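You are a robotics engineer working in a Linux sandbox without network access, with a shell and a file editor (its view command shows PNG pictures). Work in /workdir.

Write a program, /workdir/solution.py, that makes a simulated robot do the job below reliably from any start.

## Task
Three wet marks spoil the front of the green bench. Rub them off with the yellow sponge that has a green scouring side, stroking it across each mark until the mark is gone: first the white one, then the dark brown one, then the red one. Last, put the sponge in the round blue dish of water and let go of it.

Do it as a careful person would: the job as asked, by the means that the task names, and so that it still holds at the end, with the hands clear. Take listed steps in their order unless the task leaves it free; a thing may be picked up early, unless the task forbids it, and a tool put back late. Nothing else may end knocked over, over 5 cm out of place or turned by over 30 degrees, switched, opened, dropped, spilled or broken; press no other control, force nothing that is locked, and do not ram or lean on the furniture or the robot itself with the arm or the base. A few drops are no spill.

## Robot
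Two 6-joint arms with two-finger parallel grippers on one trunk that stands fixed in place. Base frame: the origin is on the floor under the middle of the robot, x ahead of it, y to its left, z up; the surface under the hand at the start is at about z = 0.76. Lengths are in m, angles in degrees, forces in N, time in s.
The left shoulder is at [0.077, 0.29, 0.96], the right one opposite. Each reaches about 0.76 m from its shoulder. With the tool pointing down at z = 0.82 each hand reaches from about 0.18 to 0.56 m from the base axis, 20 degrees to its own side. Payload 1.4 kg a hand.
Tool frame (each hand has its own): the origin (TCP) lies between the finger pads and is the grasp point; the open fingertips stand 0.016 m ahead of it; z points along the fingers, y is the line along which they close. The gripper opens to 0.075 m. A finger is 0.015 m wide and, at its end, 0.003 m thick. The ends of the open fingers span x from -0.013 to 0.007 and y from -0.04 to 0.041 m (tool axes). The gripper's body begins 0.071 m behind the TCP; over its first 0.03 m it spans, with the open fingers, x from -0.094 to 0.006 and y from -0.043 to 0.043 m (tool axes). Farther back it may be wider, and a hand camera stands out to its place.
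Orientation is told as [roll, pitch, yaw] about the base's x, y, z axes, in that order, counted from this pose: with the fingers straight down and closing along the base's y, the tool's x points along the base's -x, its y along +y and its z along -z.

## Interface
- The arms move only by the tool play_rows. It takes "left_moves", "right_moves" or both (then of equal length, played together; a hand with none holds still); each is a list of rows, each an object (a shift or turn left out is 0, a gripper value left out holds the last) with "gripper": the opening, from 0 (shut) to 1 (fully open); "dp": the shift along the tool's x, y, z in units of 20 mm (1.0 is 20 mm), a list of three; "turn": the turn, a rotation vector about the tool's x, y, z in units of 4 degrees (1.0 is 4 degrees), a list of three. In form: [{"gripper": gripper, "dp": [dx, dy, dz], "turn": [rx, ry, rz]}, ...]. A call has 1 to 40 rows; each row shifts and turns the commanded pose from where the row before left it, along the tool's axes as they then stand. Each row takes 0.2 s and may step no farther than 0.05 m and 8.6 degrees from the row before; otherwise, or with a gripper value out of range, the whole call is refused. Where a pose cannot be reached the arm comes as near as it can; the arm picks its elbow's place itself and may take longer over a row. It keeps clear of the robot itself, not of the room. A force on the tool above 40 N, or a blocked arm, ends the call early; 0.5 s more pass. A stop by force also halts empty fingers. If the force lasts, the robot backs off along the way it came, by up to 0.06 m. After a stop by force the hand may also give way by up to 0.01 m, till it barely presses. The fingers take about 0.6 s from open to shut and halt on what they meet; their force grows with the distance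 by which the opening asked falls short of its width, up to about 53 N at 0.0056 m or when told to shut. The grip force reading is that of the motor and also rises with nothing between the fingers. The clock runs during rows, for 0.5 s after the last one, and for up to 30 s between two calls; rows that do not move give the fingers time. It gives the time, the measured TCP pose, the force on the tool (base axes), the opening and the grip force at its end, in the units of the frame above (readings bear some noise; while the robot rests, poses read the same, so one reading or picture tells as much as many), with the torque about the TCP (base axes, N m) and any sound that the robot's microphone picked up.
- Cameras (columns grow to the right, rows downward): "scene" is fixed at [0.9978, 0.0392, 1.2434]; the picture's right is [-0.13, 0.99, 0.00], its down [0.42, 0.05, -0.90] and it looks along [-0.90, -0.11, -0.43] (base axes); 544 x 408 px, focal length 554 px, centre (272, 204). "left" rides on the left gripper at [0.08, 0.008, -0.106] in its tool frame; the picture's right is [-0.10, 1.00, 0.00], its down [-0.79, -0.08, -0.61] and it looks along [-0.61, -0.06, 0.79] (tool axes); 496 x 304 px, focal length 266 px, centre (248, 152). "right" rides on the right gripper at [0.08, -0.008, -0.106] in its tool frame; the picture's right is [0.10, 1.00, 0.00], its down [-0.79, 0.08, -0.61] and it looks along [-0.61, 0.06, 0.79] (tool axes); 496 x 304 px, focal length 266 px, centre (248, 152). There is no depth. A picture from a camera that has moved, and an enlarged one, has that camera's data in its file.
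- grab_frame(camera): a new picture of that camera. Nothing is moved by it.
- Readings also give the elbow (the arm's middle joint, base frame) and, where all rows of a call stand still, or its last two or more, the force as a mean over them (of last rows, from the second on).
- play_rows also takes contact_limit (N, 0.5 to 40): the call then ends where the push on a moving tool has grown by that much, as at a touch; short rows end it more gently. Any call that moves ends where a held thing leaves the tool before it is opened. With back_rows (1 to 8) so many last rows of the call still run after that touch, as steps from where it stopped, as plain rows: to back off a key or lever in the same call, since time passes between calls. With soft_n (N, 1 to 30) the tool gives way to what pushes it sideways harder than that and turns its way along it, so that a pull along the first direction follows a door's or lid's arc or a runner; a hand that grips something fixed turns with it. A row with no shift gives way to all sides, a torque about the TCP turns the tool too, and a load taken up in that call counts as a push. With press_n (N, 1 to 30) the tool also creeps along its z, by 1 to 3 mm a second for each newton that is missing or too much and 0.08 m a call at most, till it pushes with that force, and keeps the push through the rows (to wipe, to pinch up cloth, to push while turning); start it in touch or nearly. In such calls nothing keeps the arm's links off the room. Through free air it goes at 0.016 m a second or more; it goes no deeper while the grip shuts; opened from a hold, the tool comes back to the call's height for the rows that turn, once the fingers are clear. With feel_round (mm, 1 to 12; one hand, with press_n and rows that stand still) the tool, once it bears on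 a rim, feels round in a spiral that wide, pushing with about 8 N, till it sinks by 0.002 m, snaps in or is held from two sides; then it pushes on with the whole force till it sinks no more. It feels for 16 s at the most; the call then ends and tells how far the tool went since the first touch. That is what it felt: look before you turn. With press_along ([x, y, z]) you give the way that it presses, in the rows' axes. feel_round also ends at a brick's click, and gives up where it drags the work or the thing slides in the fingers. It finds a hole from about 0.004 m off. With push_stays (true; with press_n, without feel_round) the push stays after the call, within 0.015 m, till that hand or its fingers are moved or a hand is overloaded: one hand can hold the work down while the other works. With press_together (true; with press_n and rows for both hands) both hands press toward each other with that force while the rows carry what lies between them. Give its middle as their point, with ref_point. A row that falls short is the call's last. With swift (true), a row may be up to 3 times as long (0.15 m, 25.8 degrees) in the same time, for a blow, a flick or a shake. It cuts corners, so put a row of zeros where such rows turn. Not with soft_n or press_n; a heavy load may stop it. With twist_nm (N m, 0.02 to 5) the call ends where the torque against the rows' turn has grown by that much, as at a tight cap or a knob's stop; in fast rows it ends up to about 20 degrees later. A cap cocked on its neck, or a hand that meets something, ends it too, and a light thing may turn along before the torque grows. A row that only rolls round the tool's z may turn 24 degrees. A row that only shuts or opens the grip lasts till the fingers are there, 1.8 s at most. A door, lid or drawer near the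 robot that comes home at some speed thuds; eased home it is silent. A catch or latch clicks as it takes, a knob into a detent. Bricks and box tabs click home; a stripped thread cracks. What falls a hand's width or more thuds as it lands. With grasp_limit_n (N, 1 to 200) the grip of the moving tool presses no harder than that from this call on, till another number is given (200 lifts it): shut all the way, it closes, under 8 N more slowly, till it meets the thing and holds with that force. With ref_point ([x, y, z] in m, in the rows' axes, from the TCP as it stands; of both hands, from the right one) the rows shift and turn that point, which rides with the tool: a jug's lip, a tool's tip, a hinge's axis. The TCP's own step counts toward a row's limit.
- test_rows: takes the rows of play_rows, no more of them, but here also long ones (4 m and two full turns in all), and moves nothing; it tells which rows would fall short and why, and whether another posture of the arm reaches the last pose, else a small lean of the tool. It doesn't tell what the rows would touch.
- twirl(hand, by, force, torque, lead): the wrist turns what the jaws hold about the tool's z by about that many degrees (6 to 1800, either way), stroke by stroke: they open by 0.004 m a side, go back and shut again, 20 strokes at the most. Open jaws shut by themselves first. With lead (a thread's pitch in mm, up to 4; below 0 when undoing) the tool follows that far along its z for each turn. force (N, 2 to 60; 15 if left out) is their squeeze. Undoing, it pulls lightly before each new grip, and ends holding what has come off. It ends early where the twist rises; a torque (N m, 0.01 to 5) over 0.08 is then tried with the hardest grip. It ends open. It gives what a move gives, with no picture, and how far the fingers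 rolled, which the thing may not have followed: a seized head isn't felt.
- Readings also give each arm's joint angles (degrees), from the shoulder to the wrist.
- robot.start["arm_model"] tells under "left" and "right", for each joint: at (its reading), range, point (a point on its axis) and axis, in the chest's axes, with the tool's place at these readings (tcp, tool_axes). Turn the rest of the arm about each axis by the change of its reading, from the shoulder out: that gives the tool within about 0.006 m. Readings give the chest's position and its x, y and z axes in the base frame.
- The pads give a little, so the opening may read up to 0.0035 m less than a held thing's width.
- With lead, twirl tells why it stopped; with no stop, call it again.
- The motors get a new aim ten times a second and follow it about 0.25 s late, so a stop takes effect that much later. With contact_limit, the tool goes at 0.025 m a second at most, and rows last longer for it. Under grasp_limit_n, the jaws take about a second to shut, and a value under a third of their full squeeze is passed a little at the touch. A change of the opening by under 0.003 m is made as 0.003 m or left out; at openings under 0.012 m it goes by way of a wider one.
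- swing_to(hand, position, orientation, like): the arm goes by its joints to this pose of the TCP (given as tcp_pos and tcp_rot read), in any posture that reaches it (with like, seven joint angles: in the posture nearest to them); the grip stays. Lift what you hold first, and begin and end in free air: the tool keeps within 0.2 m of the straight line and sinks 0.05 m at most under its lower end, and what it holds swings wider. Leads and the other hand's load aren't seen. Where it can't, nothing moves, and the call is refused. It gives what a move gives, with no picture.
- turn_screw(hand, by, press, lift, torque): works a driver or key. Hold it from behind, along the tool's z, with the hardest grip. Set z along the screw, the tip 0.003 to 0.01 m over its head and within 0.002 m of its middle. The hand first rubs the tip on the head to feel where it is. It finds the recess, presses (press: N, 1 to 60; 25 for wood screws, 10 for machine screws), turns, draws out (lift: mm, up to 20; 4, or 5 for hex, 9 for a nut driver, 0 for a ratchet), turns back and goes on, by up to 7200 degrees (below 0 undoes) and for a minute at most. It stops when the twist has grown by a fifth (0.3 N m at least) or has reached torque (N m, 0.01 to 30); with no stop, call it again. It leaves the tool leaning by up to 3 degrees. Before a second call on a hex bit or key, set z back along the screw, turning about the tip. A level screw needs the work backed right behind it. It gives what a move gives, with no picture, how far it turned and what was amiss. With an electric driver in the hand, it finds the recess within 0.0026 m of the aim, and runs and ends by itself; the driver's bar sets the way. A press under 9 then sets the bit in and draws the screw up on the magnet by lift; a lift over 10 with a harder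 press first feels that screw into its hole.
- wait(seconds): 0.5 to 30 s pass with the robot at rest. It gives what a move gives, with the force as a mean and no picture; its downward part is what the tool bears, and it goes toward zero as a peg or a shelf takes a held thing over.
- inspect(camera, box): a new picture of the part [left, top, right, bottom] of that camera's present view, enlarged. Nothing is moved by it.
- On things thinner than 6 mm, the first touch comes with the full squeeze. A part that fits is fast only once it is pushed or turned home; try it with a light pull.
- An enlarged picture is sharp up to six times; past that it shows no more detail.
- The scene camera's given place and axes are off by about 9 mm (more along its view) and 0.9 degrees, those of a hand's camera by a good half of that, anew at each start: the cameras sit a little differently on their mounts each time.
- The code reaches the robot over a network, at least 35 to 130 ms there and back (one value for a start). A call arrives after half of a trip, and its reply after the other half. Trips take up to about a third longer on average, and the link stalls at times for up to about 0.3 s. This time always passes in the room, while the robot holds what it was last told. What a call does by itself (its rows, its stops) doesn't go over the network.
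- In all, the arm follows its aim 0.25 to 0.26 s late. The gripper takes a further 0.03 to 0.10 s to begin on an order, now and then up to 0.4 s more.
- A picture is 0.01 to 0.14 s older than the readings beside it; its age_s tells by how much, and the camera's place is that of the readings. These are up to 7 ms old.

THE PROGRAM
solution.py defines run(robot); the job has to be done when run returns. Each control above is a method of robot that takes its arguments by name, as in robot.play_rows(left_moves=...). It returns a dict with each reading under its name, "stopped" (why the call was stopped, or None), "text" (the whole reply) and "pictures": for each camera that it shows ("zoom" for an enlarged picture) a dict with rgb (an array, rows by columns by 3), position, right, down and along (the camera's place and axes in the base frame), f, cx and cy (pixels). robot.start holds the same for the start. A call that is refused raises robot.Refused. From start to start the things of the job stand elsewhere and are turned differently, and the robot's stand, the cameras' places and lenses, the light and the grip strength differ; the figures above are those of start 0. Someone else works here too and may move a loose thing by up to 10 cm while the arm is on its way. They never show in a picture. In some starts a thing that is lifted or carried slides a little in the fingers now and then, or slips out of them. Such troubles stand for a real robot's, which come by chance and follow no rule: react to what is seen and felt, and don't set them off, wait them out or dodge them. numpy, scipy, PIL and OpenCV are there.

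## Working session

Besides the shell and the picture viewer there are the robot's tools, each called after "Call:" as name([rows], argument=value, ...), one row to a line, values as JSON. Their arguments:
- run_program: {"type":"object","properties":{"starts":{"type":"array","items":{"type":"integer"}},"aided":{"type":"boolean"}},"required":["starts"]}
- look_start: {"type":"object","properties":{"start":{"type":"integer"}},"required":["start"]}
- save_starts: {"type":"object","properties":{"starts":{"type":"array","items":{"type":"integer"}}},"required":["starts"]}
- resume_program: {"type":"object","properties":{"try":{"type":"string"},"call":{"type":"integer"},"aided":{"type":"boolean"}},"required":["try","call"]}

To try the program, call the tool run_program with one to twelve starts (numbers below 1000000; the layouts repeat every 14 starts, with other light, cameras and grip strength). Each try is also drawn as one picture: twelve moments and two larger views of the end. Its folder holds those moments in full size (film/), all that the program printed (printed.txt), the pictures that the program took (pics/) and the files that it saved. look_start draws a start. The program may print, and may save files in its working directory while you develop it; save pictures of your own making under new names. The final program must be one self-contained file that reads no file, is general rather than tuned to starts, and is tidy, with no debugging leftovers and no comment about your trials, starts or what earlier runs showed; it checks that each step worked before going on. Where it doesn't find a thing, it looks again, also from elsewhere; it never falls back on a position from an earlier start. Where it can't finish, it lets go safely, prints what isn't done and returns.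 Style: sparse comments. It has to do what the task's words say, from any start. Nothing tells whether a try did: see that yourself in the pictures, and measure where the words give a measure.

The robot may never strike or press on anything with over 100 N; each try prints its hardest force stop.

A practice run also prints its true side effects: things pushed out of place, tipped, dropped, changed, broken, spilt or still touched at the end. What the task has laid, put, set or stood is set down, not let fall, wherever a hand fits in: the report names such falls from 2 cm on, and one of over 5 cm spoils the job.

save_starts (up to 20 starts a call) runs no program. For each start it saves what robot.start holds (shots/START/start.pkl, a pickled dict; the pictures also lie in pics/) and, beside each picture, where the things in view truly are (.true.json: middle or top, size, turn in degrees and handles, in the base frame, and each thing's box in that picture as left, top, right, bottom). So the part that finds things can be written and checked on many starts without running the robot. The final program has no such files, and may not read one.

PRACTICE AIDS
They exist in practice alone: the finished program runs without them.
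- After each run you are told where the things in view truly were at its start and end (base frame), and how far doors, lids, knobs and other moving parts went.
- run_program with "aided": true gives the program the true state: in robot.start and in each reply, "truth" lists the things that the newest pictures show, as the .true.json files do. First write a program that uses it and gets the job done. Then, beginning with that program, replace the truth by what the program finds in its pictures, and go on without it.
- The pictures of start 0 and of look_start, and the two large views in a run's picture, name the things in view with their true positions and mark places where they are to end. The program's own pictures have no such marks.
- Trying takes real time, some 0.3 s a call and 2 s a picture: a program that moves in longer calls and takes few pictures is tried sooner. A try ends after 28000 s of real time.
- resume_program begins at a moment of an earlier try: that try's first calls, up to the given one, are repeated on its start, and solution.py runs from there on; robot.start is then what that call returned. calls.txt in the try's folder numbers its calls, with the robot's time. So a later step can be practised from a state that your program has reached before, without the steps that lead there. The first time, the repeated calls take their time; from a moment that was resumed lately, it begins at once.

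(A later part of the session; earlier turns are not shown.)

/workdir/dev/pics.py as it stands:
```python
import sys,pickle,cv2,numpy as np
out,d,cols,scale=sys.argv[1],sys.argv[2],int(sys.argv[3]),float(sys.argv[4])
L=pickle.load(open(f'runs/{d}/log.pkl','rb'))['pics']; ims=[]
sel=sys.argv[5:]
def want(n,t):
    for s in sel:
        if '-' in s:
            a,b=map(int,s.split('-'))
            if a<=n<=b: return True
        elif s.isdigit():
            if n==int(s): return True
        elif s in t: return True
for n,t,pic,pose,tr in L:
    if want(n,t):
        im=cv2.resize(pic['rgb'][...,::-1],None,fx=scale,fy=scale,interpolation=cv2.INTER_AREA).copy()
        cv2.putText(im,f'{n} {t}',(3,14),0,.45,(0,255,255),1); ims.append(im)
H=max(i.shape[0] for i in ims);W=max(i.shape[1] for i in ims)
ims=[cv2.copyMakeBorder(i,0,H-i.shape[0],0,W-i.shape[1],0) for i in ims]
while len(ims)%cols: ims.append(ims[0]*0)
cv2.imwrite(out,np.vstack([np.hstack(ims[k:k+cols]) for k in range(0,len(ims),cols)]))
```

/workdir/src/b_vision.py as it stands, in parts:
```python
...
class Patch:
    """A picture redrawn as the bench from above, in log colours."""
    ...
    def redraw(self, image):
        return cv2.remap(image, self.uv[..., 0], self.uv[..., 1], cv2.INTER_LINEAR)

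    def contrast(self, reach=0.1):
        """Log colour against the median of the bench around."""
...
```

View /workdir/dev/t.png

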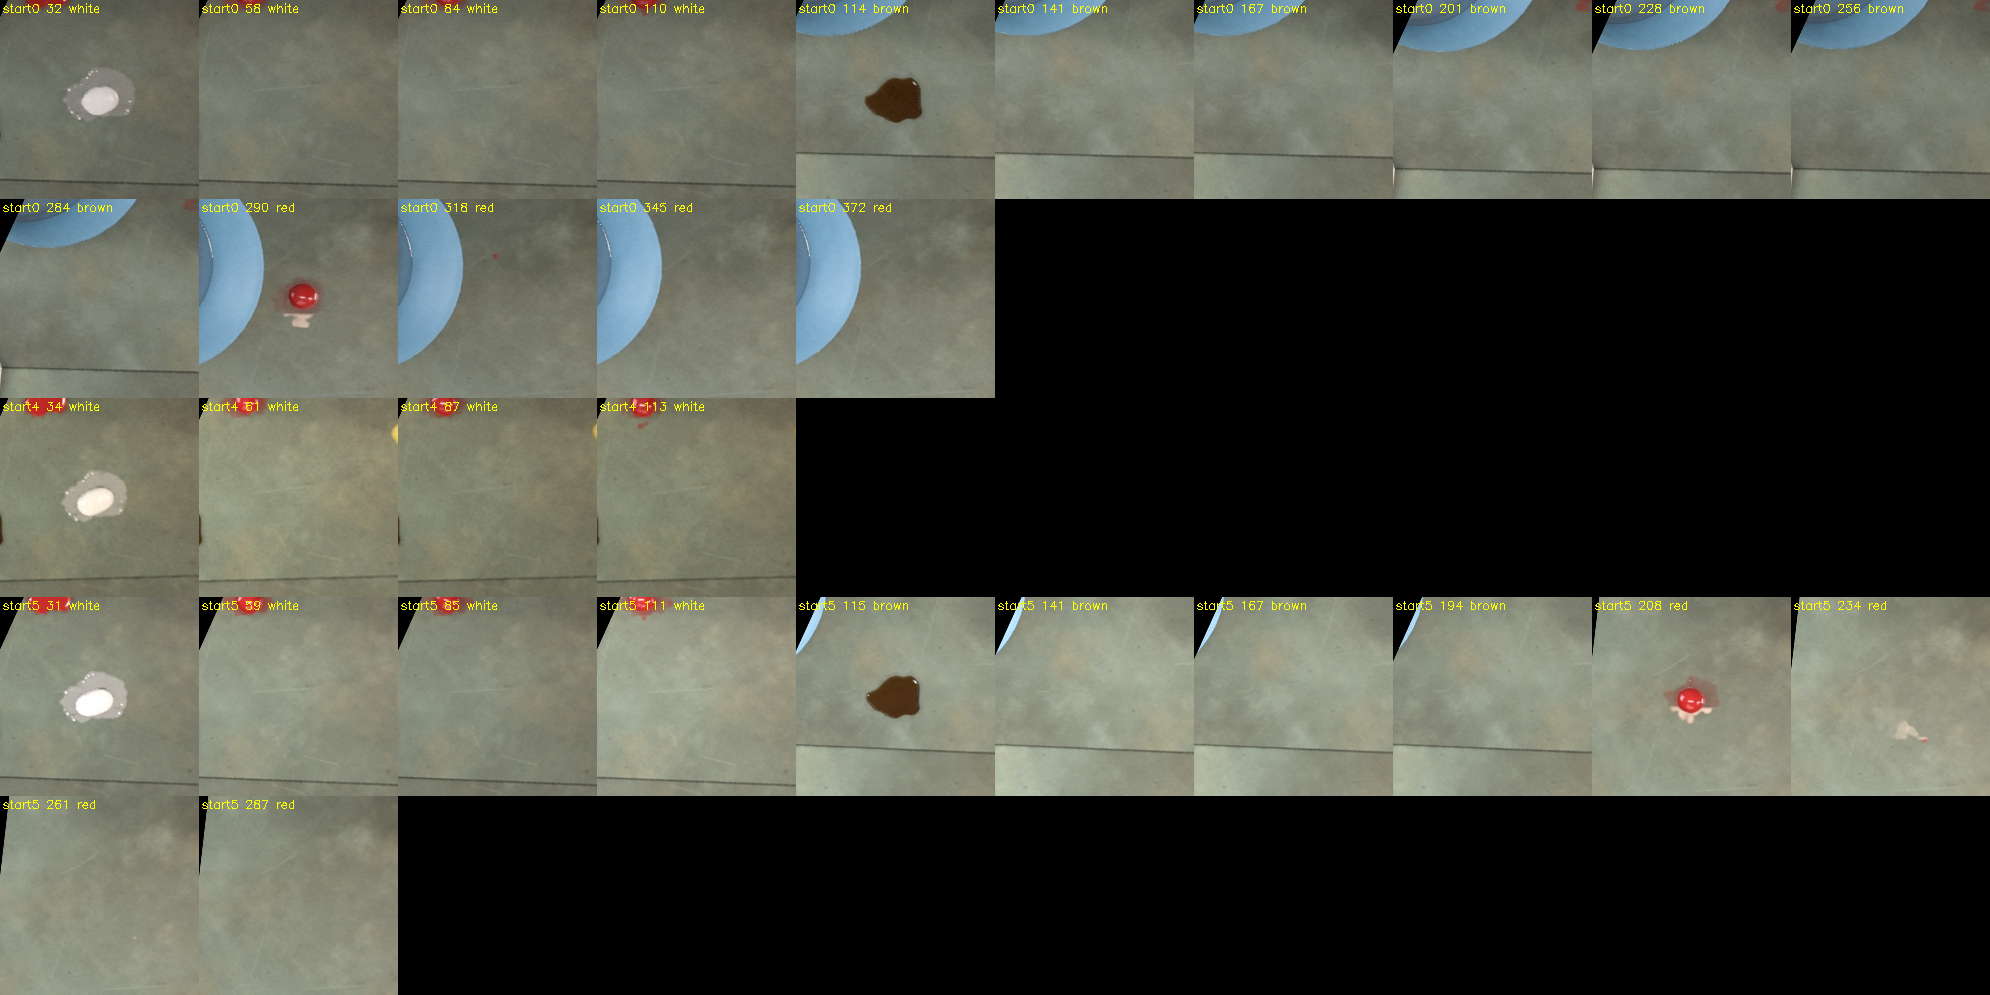

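View /workdir/dev/t2.png

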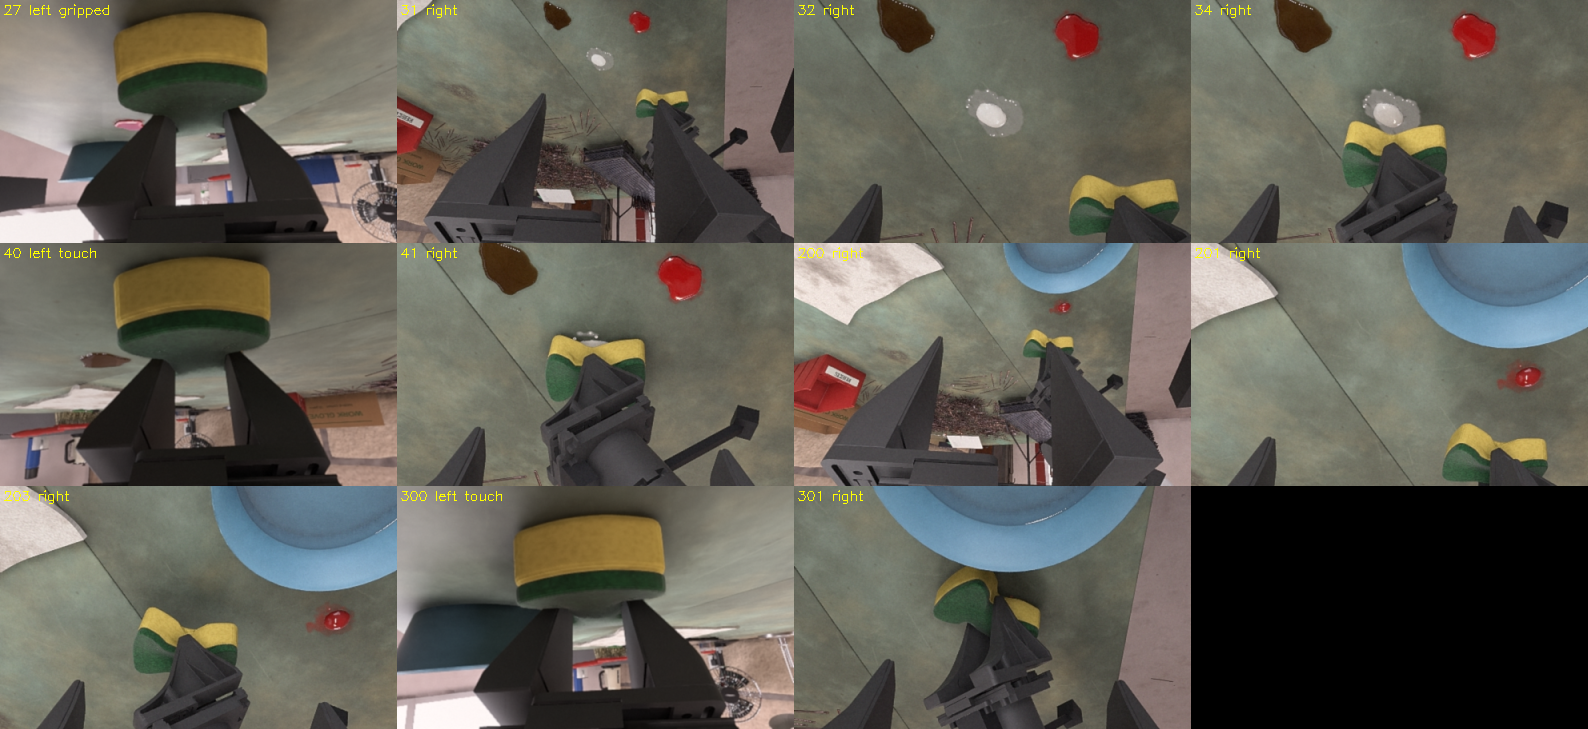

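```bash
cd /workdir && grep -v EXTRA runs/009_start0/log.txt | awk -F'[][ ]' '$2>=145 && $2<=182' | cut -c1-210
```

```text
[149 185.6] touch left [  0.5356  -0.0766   0.7904   3.9    -38.4    -38.5   ] err [ 0.0045 -0.0054  0.0173] 0.0308 10.9 sponge [0.538, -0.072, 0.777] zs [0.778 0.767 0.766 0.764] rel [-0.001   0.0051 -0.0134] 
[150 185.6] held fit [ 0.5493 -0.0559  0.7755] [ 0.5506 -0.0695  0.7755] [ 0.5486 -0.057   0.7768] -41.60346639415699 -38.60416641724934 0.8259447079993456 True
[150 185.6] rub offset [-0.007   0.0035 -0.0155]
[151 187.0] STOP left None ['left hand out of reach, approached as far as the arm can: row 3 (row 3: the arm is stretched; short by 0.005 m and 0.0 degrees)'] [  0.556   -0.0949   0.7644   4.4    -34.     -38.6
[151 187.0] stroke [0.035 0.   ] [0.0033 0.0012 0.0243] [-0.2     0.4     0.0042] 11.5 False
[152 188.7] stroke [-0.035  0.   ] [ 0.0407 -0.0006  0.022 ] [-0.3    -6.3     0.3042] 11.1 True
[153 190.3] stroke [0.035 0.   ] [-0.0003 -0.0004  0.0181] [0.1    2.2    0.1042] 12.1 True
[154 192.2] stroke [-0.035  0.   ] [ 0.0103 -0.0009  0.0212] [-0.2    -4.2     0.4042] 11.8 True
[155 193.8] stroke [0. 0.] [-0.0002 -0.0008  0.0169] [0.2    1.9    0.1042] 12.5 True
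[156 195.0] stroke [0.   0.04] [ 0.0072 -0.0273  0.0163] [-3.1     1.6    -0.6958] 12.2 True
[157 196.7] stroke [ 0.   -0.04] [0.01   0.0315 0.0184] [4.7    0.8    0.3042] 11.8 True
[158 198.7] stroke [0.   0.04] [ 0.0139 -0.0153  0.0174] [-4.7    -1.7    -0.5958] 11.7 True
[159 201.0] stroke [ 0.   -0.04] [0.0154 0.0008 0.0202] [ 4.1    -2.9     0.6042] 11.4 True
[160 202.8] stroke [-0.035 -0.02 ] [ 0.0025 -0.0117  0.0206] [-1.9    -2.4     0.9042] 10.8 True
[161 204.9] stroke [ 0.035 -0.02 ] [ 0.0009 -0.0094  0.0168] [-0.4     0.8     0.0042] 12.4 True
[162 206.7] stroke [0.035 0.02 ] [ 0.0076 -0.0104  0.0171] [-5.6    -2.8    -0.6958] 12.0 True
[163 208.7] stroke [-0.035  0.02 ] [0.0011 0.0043 0.02  ] [-0.6    -1.9    -0.3958] 11.4 True
[164 210.4] stroke [0. 0.] [-0.0023  0.0157  0.0161] [ 1.9     1.1    -0.0958] 12.6 True
[170 217.3] held fit [ 0.5354 -0.0578  0.7975] [ 0.5368 -0.0692  0.7975] [ 0.5392 -0.051   0.7901] -42.48095087364724 -38.60416641724934 0.8114766879775456 True
[178 225.1] touch left [  0.5422  -0.0771   0.7817   4.5    -40.4    -38.4   ] err [ 0.0026 -0.0093  0.0163] 0.0312 12.6 sponge [0.542, -0.074, 0.776] zs [0.777 0.764 0.764 0.788] rel [-0.0021  0.0023 -0.0057] 
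[179 225.1] held fit [ 0.5536 -0.0591  0.7755] [ 0.5578 -0.074   0.7755] [ 0.5552 -0.0564  0.7723] -41.77784375959715 -38.60416641724934 0.7822349570200573 True
[179 225.1] rub offset [-0.0113  0.0067 -0.0155]
[180 226.4] STOP left None ['left hand out of reach, approached as far as the arm can: row 3 (row 3: the arm is stretched; short by 0.004 m and 1.0 degrees)'] [  0.5583  -0.0923   0.7557   4.4    -34.     -38.6
[180 226.4] stroke [0.035 0.   ] [ 0.0023 -0.0005  0.0253] [0.2    0.8    0.0042] 12.6 False
[181 228.2] stroke [-0.035  0.   ] [ 0.0561 -0.002   0.0254] [-0.4    -9.9     0.3042] 12.0 True
[182 229.7] stroke [0.035 0.   ] [ 0.0008 -0.0004  0.0236] [ 0.1     2.     -0.0958] 12.2 True
```

```bash
cd /workdir && python dev/pics.py dev/t2.png 009_start5 4 0.9 195-208 300-328; grep -v EXTRA runs/009_start5/log.txt | awk -F'[][ ]' '$2>=287 && $2<=328' | cut -c1-230
```

```text
[287 379.8] share [('dish', 'right', 0.0, 1.4)]
[287 379.8] lay down [  0.4379   0.0041   0.7769  -5.     -38.4      0.0928]
[293 387.4] touch left [  0.4431   0.0016   0.7805  -5.4    -39.8      0.6   ] err [ 0.0052 -0.0025  0.0126] 0.0297 12.6 sponge [0.445, 0.002, 0.777] zs [0.764 0.765 0.765 0.789] rel [ 0.0019  0.0004 -0.0035] dish-sponge [ 0.02  -
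[295 388.4] release left [  0.4432   0.0024   0.7807  -5.3    -39.8      0.6   ] err [ 0.0053 -0.0017  0.0042] 0.0297 12.3 sponge [0.445, 0.002, 0.777] zs [0.764 0.765 0.765 0.79 ] rel [ 0.0018 -0.0004 -0.0037] dish-sponge [ 0.02 
[300 398.1] pick right flat [ 0.4427 -0.      0.7755] 169.88104688485078 0.05 [  0.4427  -0.       0.7825   0.     -20.     -10.119 ]
[301 401.2] servo 0 0 [-0.0071  0.0021 -0.011 ]
[302 401.2] refit [ 0.4412 -0.0011  0.7779] [  0.2517   2.8895 -10.0945] 0.97 1.0 0.23 True
[302 401.2] servo 0 1 [-0.0035  0.0003 -0.0039]
[302 401.2] servo 1 0 [ 0.0165  0.0003 -0.0439]
[304 402.7] refit [ 0.4427 -0.0021  0.7775] [  0.4616   2.6766 -10.2807] 0.97 1.0 0.26 True
[304 402.7] servo 1 1 [0.0011 0.0036 0.0018]
[304 402.7] servo 2 0 [ 0.0081  0.0035 -0.0342]
[307 404.8] refit [ 0.4418 -0.0006  0.7773] [  0.3563   2.6077 -10.2052] 0.97 0.43 0.3 True
[307 404.8] servo 2 1 [-0.0044  0.0008 -0.0012]
[310 406.6] refit [0.4407 0.0006 0.7775] [  0.1634   2.5479 -10.1022] 0.96 0.46 0.41 True
[310 406.6] servo 2 2 [-0.001   0.0017  0.0041]
[313 408.3] refit [0.4411 0.001  0.7778] [  0.1392   2.4982 -10.0734] 0.96 0.44 0.39 True
[313 408.3] servo 2 3 [0.0017 0.0014 0.0031]
[315 409.2] refit [0.4407 0.0009 0.7781] [  0.1621   2.493  -10.0711] 0.96 0.44 0.3 True
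[315 409.2] servo 3 0 [ 0.0333 -0.0004 -0.004 ]
[318 411.3] refit [0.4426 0.0003 0.7783] [  0.2934   2.2782 -10.1624] 0.97 0.42 0.41 True
[318 411.3] servo 3 1 [ 0.0012 -0.001  -0.0034]
[321 413.1] refit [0.4425 0.0003 0.7782] [  0.2957   2.1256 -10.1679] 0.96 0.41 0.42 True
[321 413.1] servo 3 2 [-0.0008  0.0002 -0.0004]
[321 413.1] servo 4 0 [ 0.0392  0.0002 -0.0034]
[323 414.6] refit [0.4436 0.0012 0.7793] [  0.4046   1.5589 -10.2025] 0.97 0.38 0.43 True
[323 414.6] servo 4 1 [0.0007 0.0017 0.0007]
[324 416.4] STOP right stopped in row 2 (right hand): the held thing left the tool; the commanded pose is now the measured one [] [  0.4354   0.0057   0.782    1.0278 -16.3773  -9.8871] [  0.4441   0.0001   0.79     0.9    -17.9  
[326 417.6] gripped right [  0.4442   0.0001   0.79     0.9    -17.9    -10.7   ] err [0.0001 0.     0.    ] 0.029 13.2 sponge [0.445, 0.0, 0.778] zs [0.766 0.765 0.766 0.767] rel [ 0.0008  0.0001 -0.012 ] dish-sponge [ 0.02  -0.2
[328 421.5] STOP left None ['left hand out of reach, approached as far as the arm can: row 9 (row 9: the arm would meet the other arm; short by 0.004 m and 1.0 degrees)'] [  0.3553  -0.037    1.0415   0.     -21.8828 -59.3493] [  
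[328 421.5] TROUBLE the left hand was held up on its way
```

View /workdir/dev/t2.png

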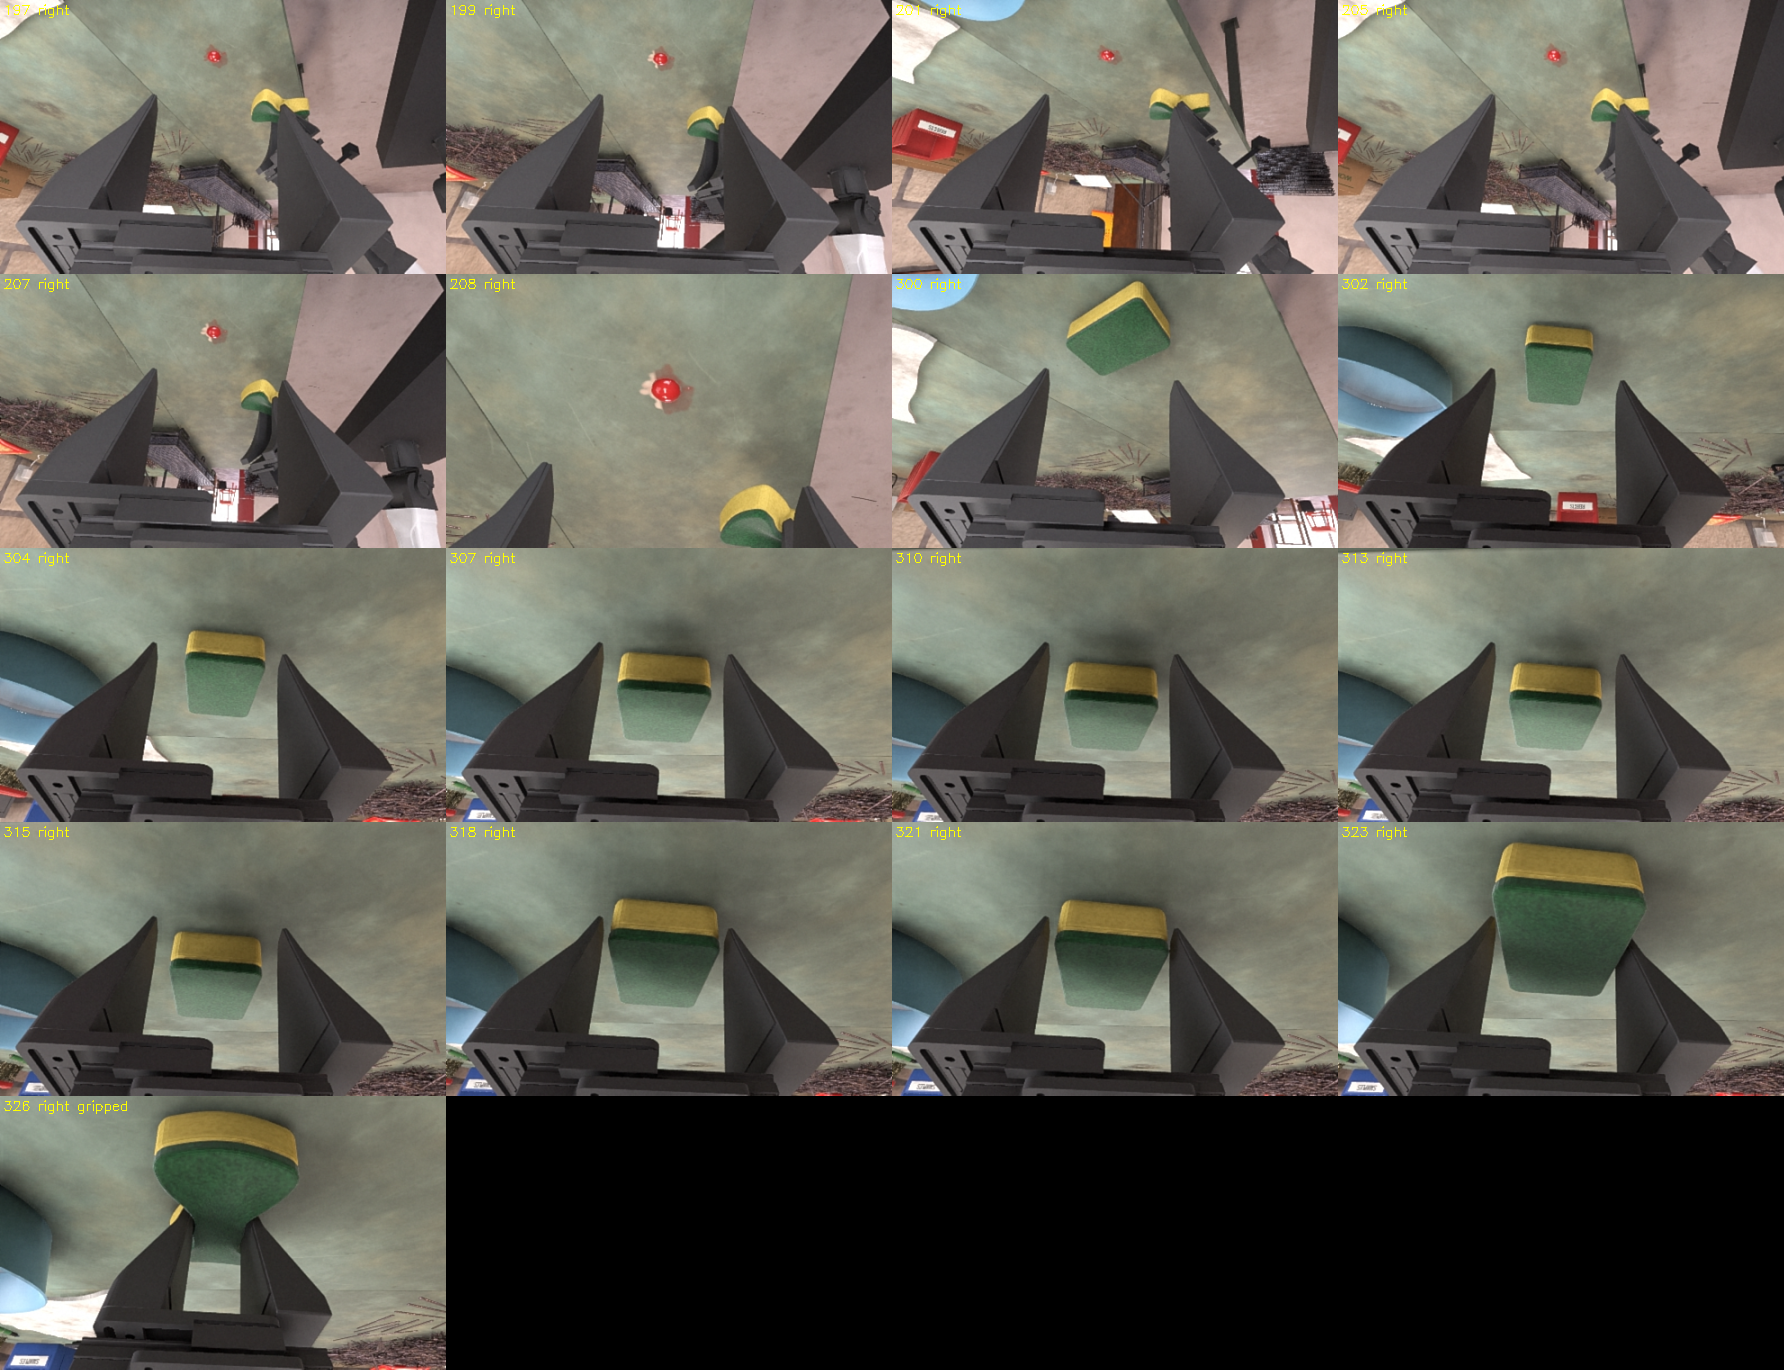

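```bash
cd /workdir && cat > dev/res.py <<'E'
import sys,pickle,cv2,numpy as np,json,glob
sys.path.insert(0,'/workdir'); import solution as S
from PIL import Image
def series():
    for d in sys.argv[2:]:
        L=pickle.load(open(f'runs/{d}/log.pkl','rb'))['patches']
        for col in S.ORDER:
            P=[(pic,S.Patch(pic,(lo[0],lo[0]+.1995,lo[1],lo[1]+.1995),.001)) for n,c,pic,lo,hi in L if c==col][:3]
            if P: yield d,col,P
rows=[]
for d,col,P in series():
    ims=[]
    C=[cv2.GaussianBlur(p.contrast(.05),(0,0),.8) for _,p in P]
    for k in range(3):
        k=min(k,len(P)-1)
        ims.append(P[k][1].redraw(P[k][0]['rgb'])[...,::-1])
        ims.append(((C[k]*600+128).clip(0,255)*P[k][1].free[...,None]).astype(np.uint8)[...,::-1])
        if k: ims.append((((C[k]-C[k-1])*1200+128).clip(0,255)*P[k][1].free[...,None]).astype(np.uint8)[...,::-1])
    rows.append(np.hstack(ims))
cv2.imwrite(sys.argv[1],np.vstack(rows))
E
python dev/res.py dev/t.png 009_start0 009_start4 009_start5
```

```text
(no output)
```

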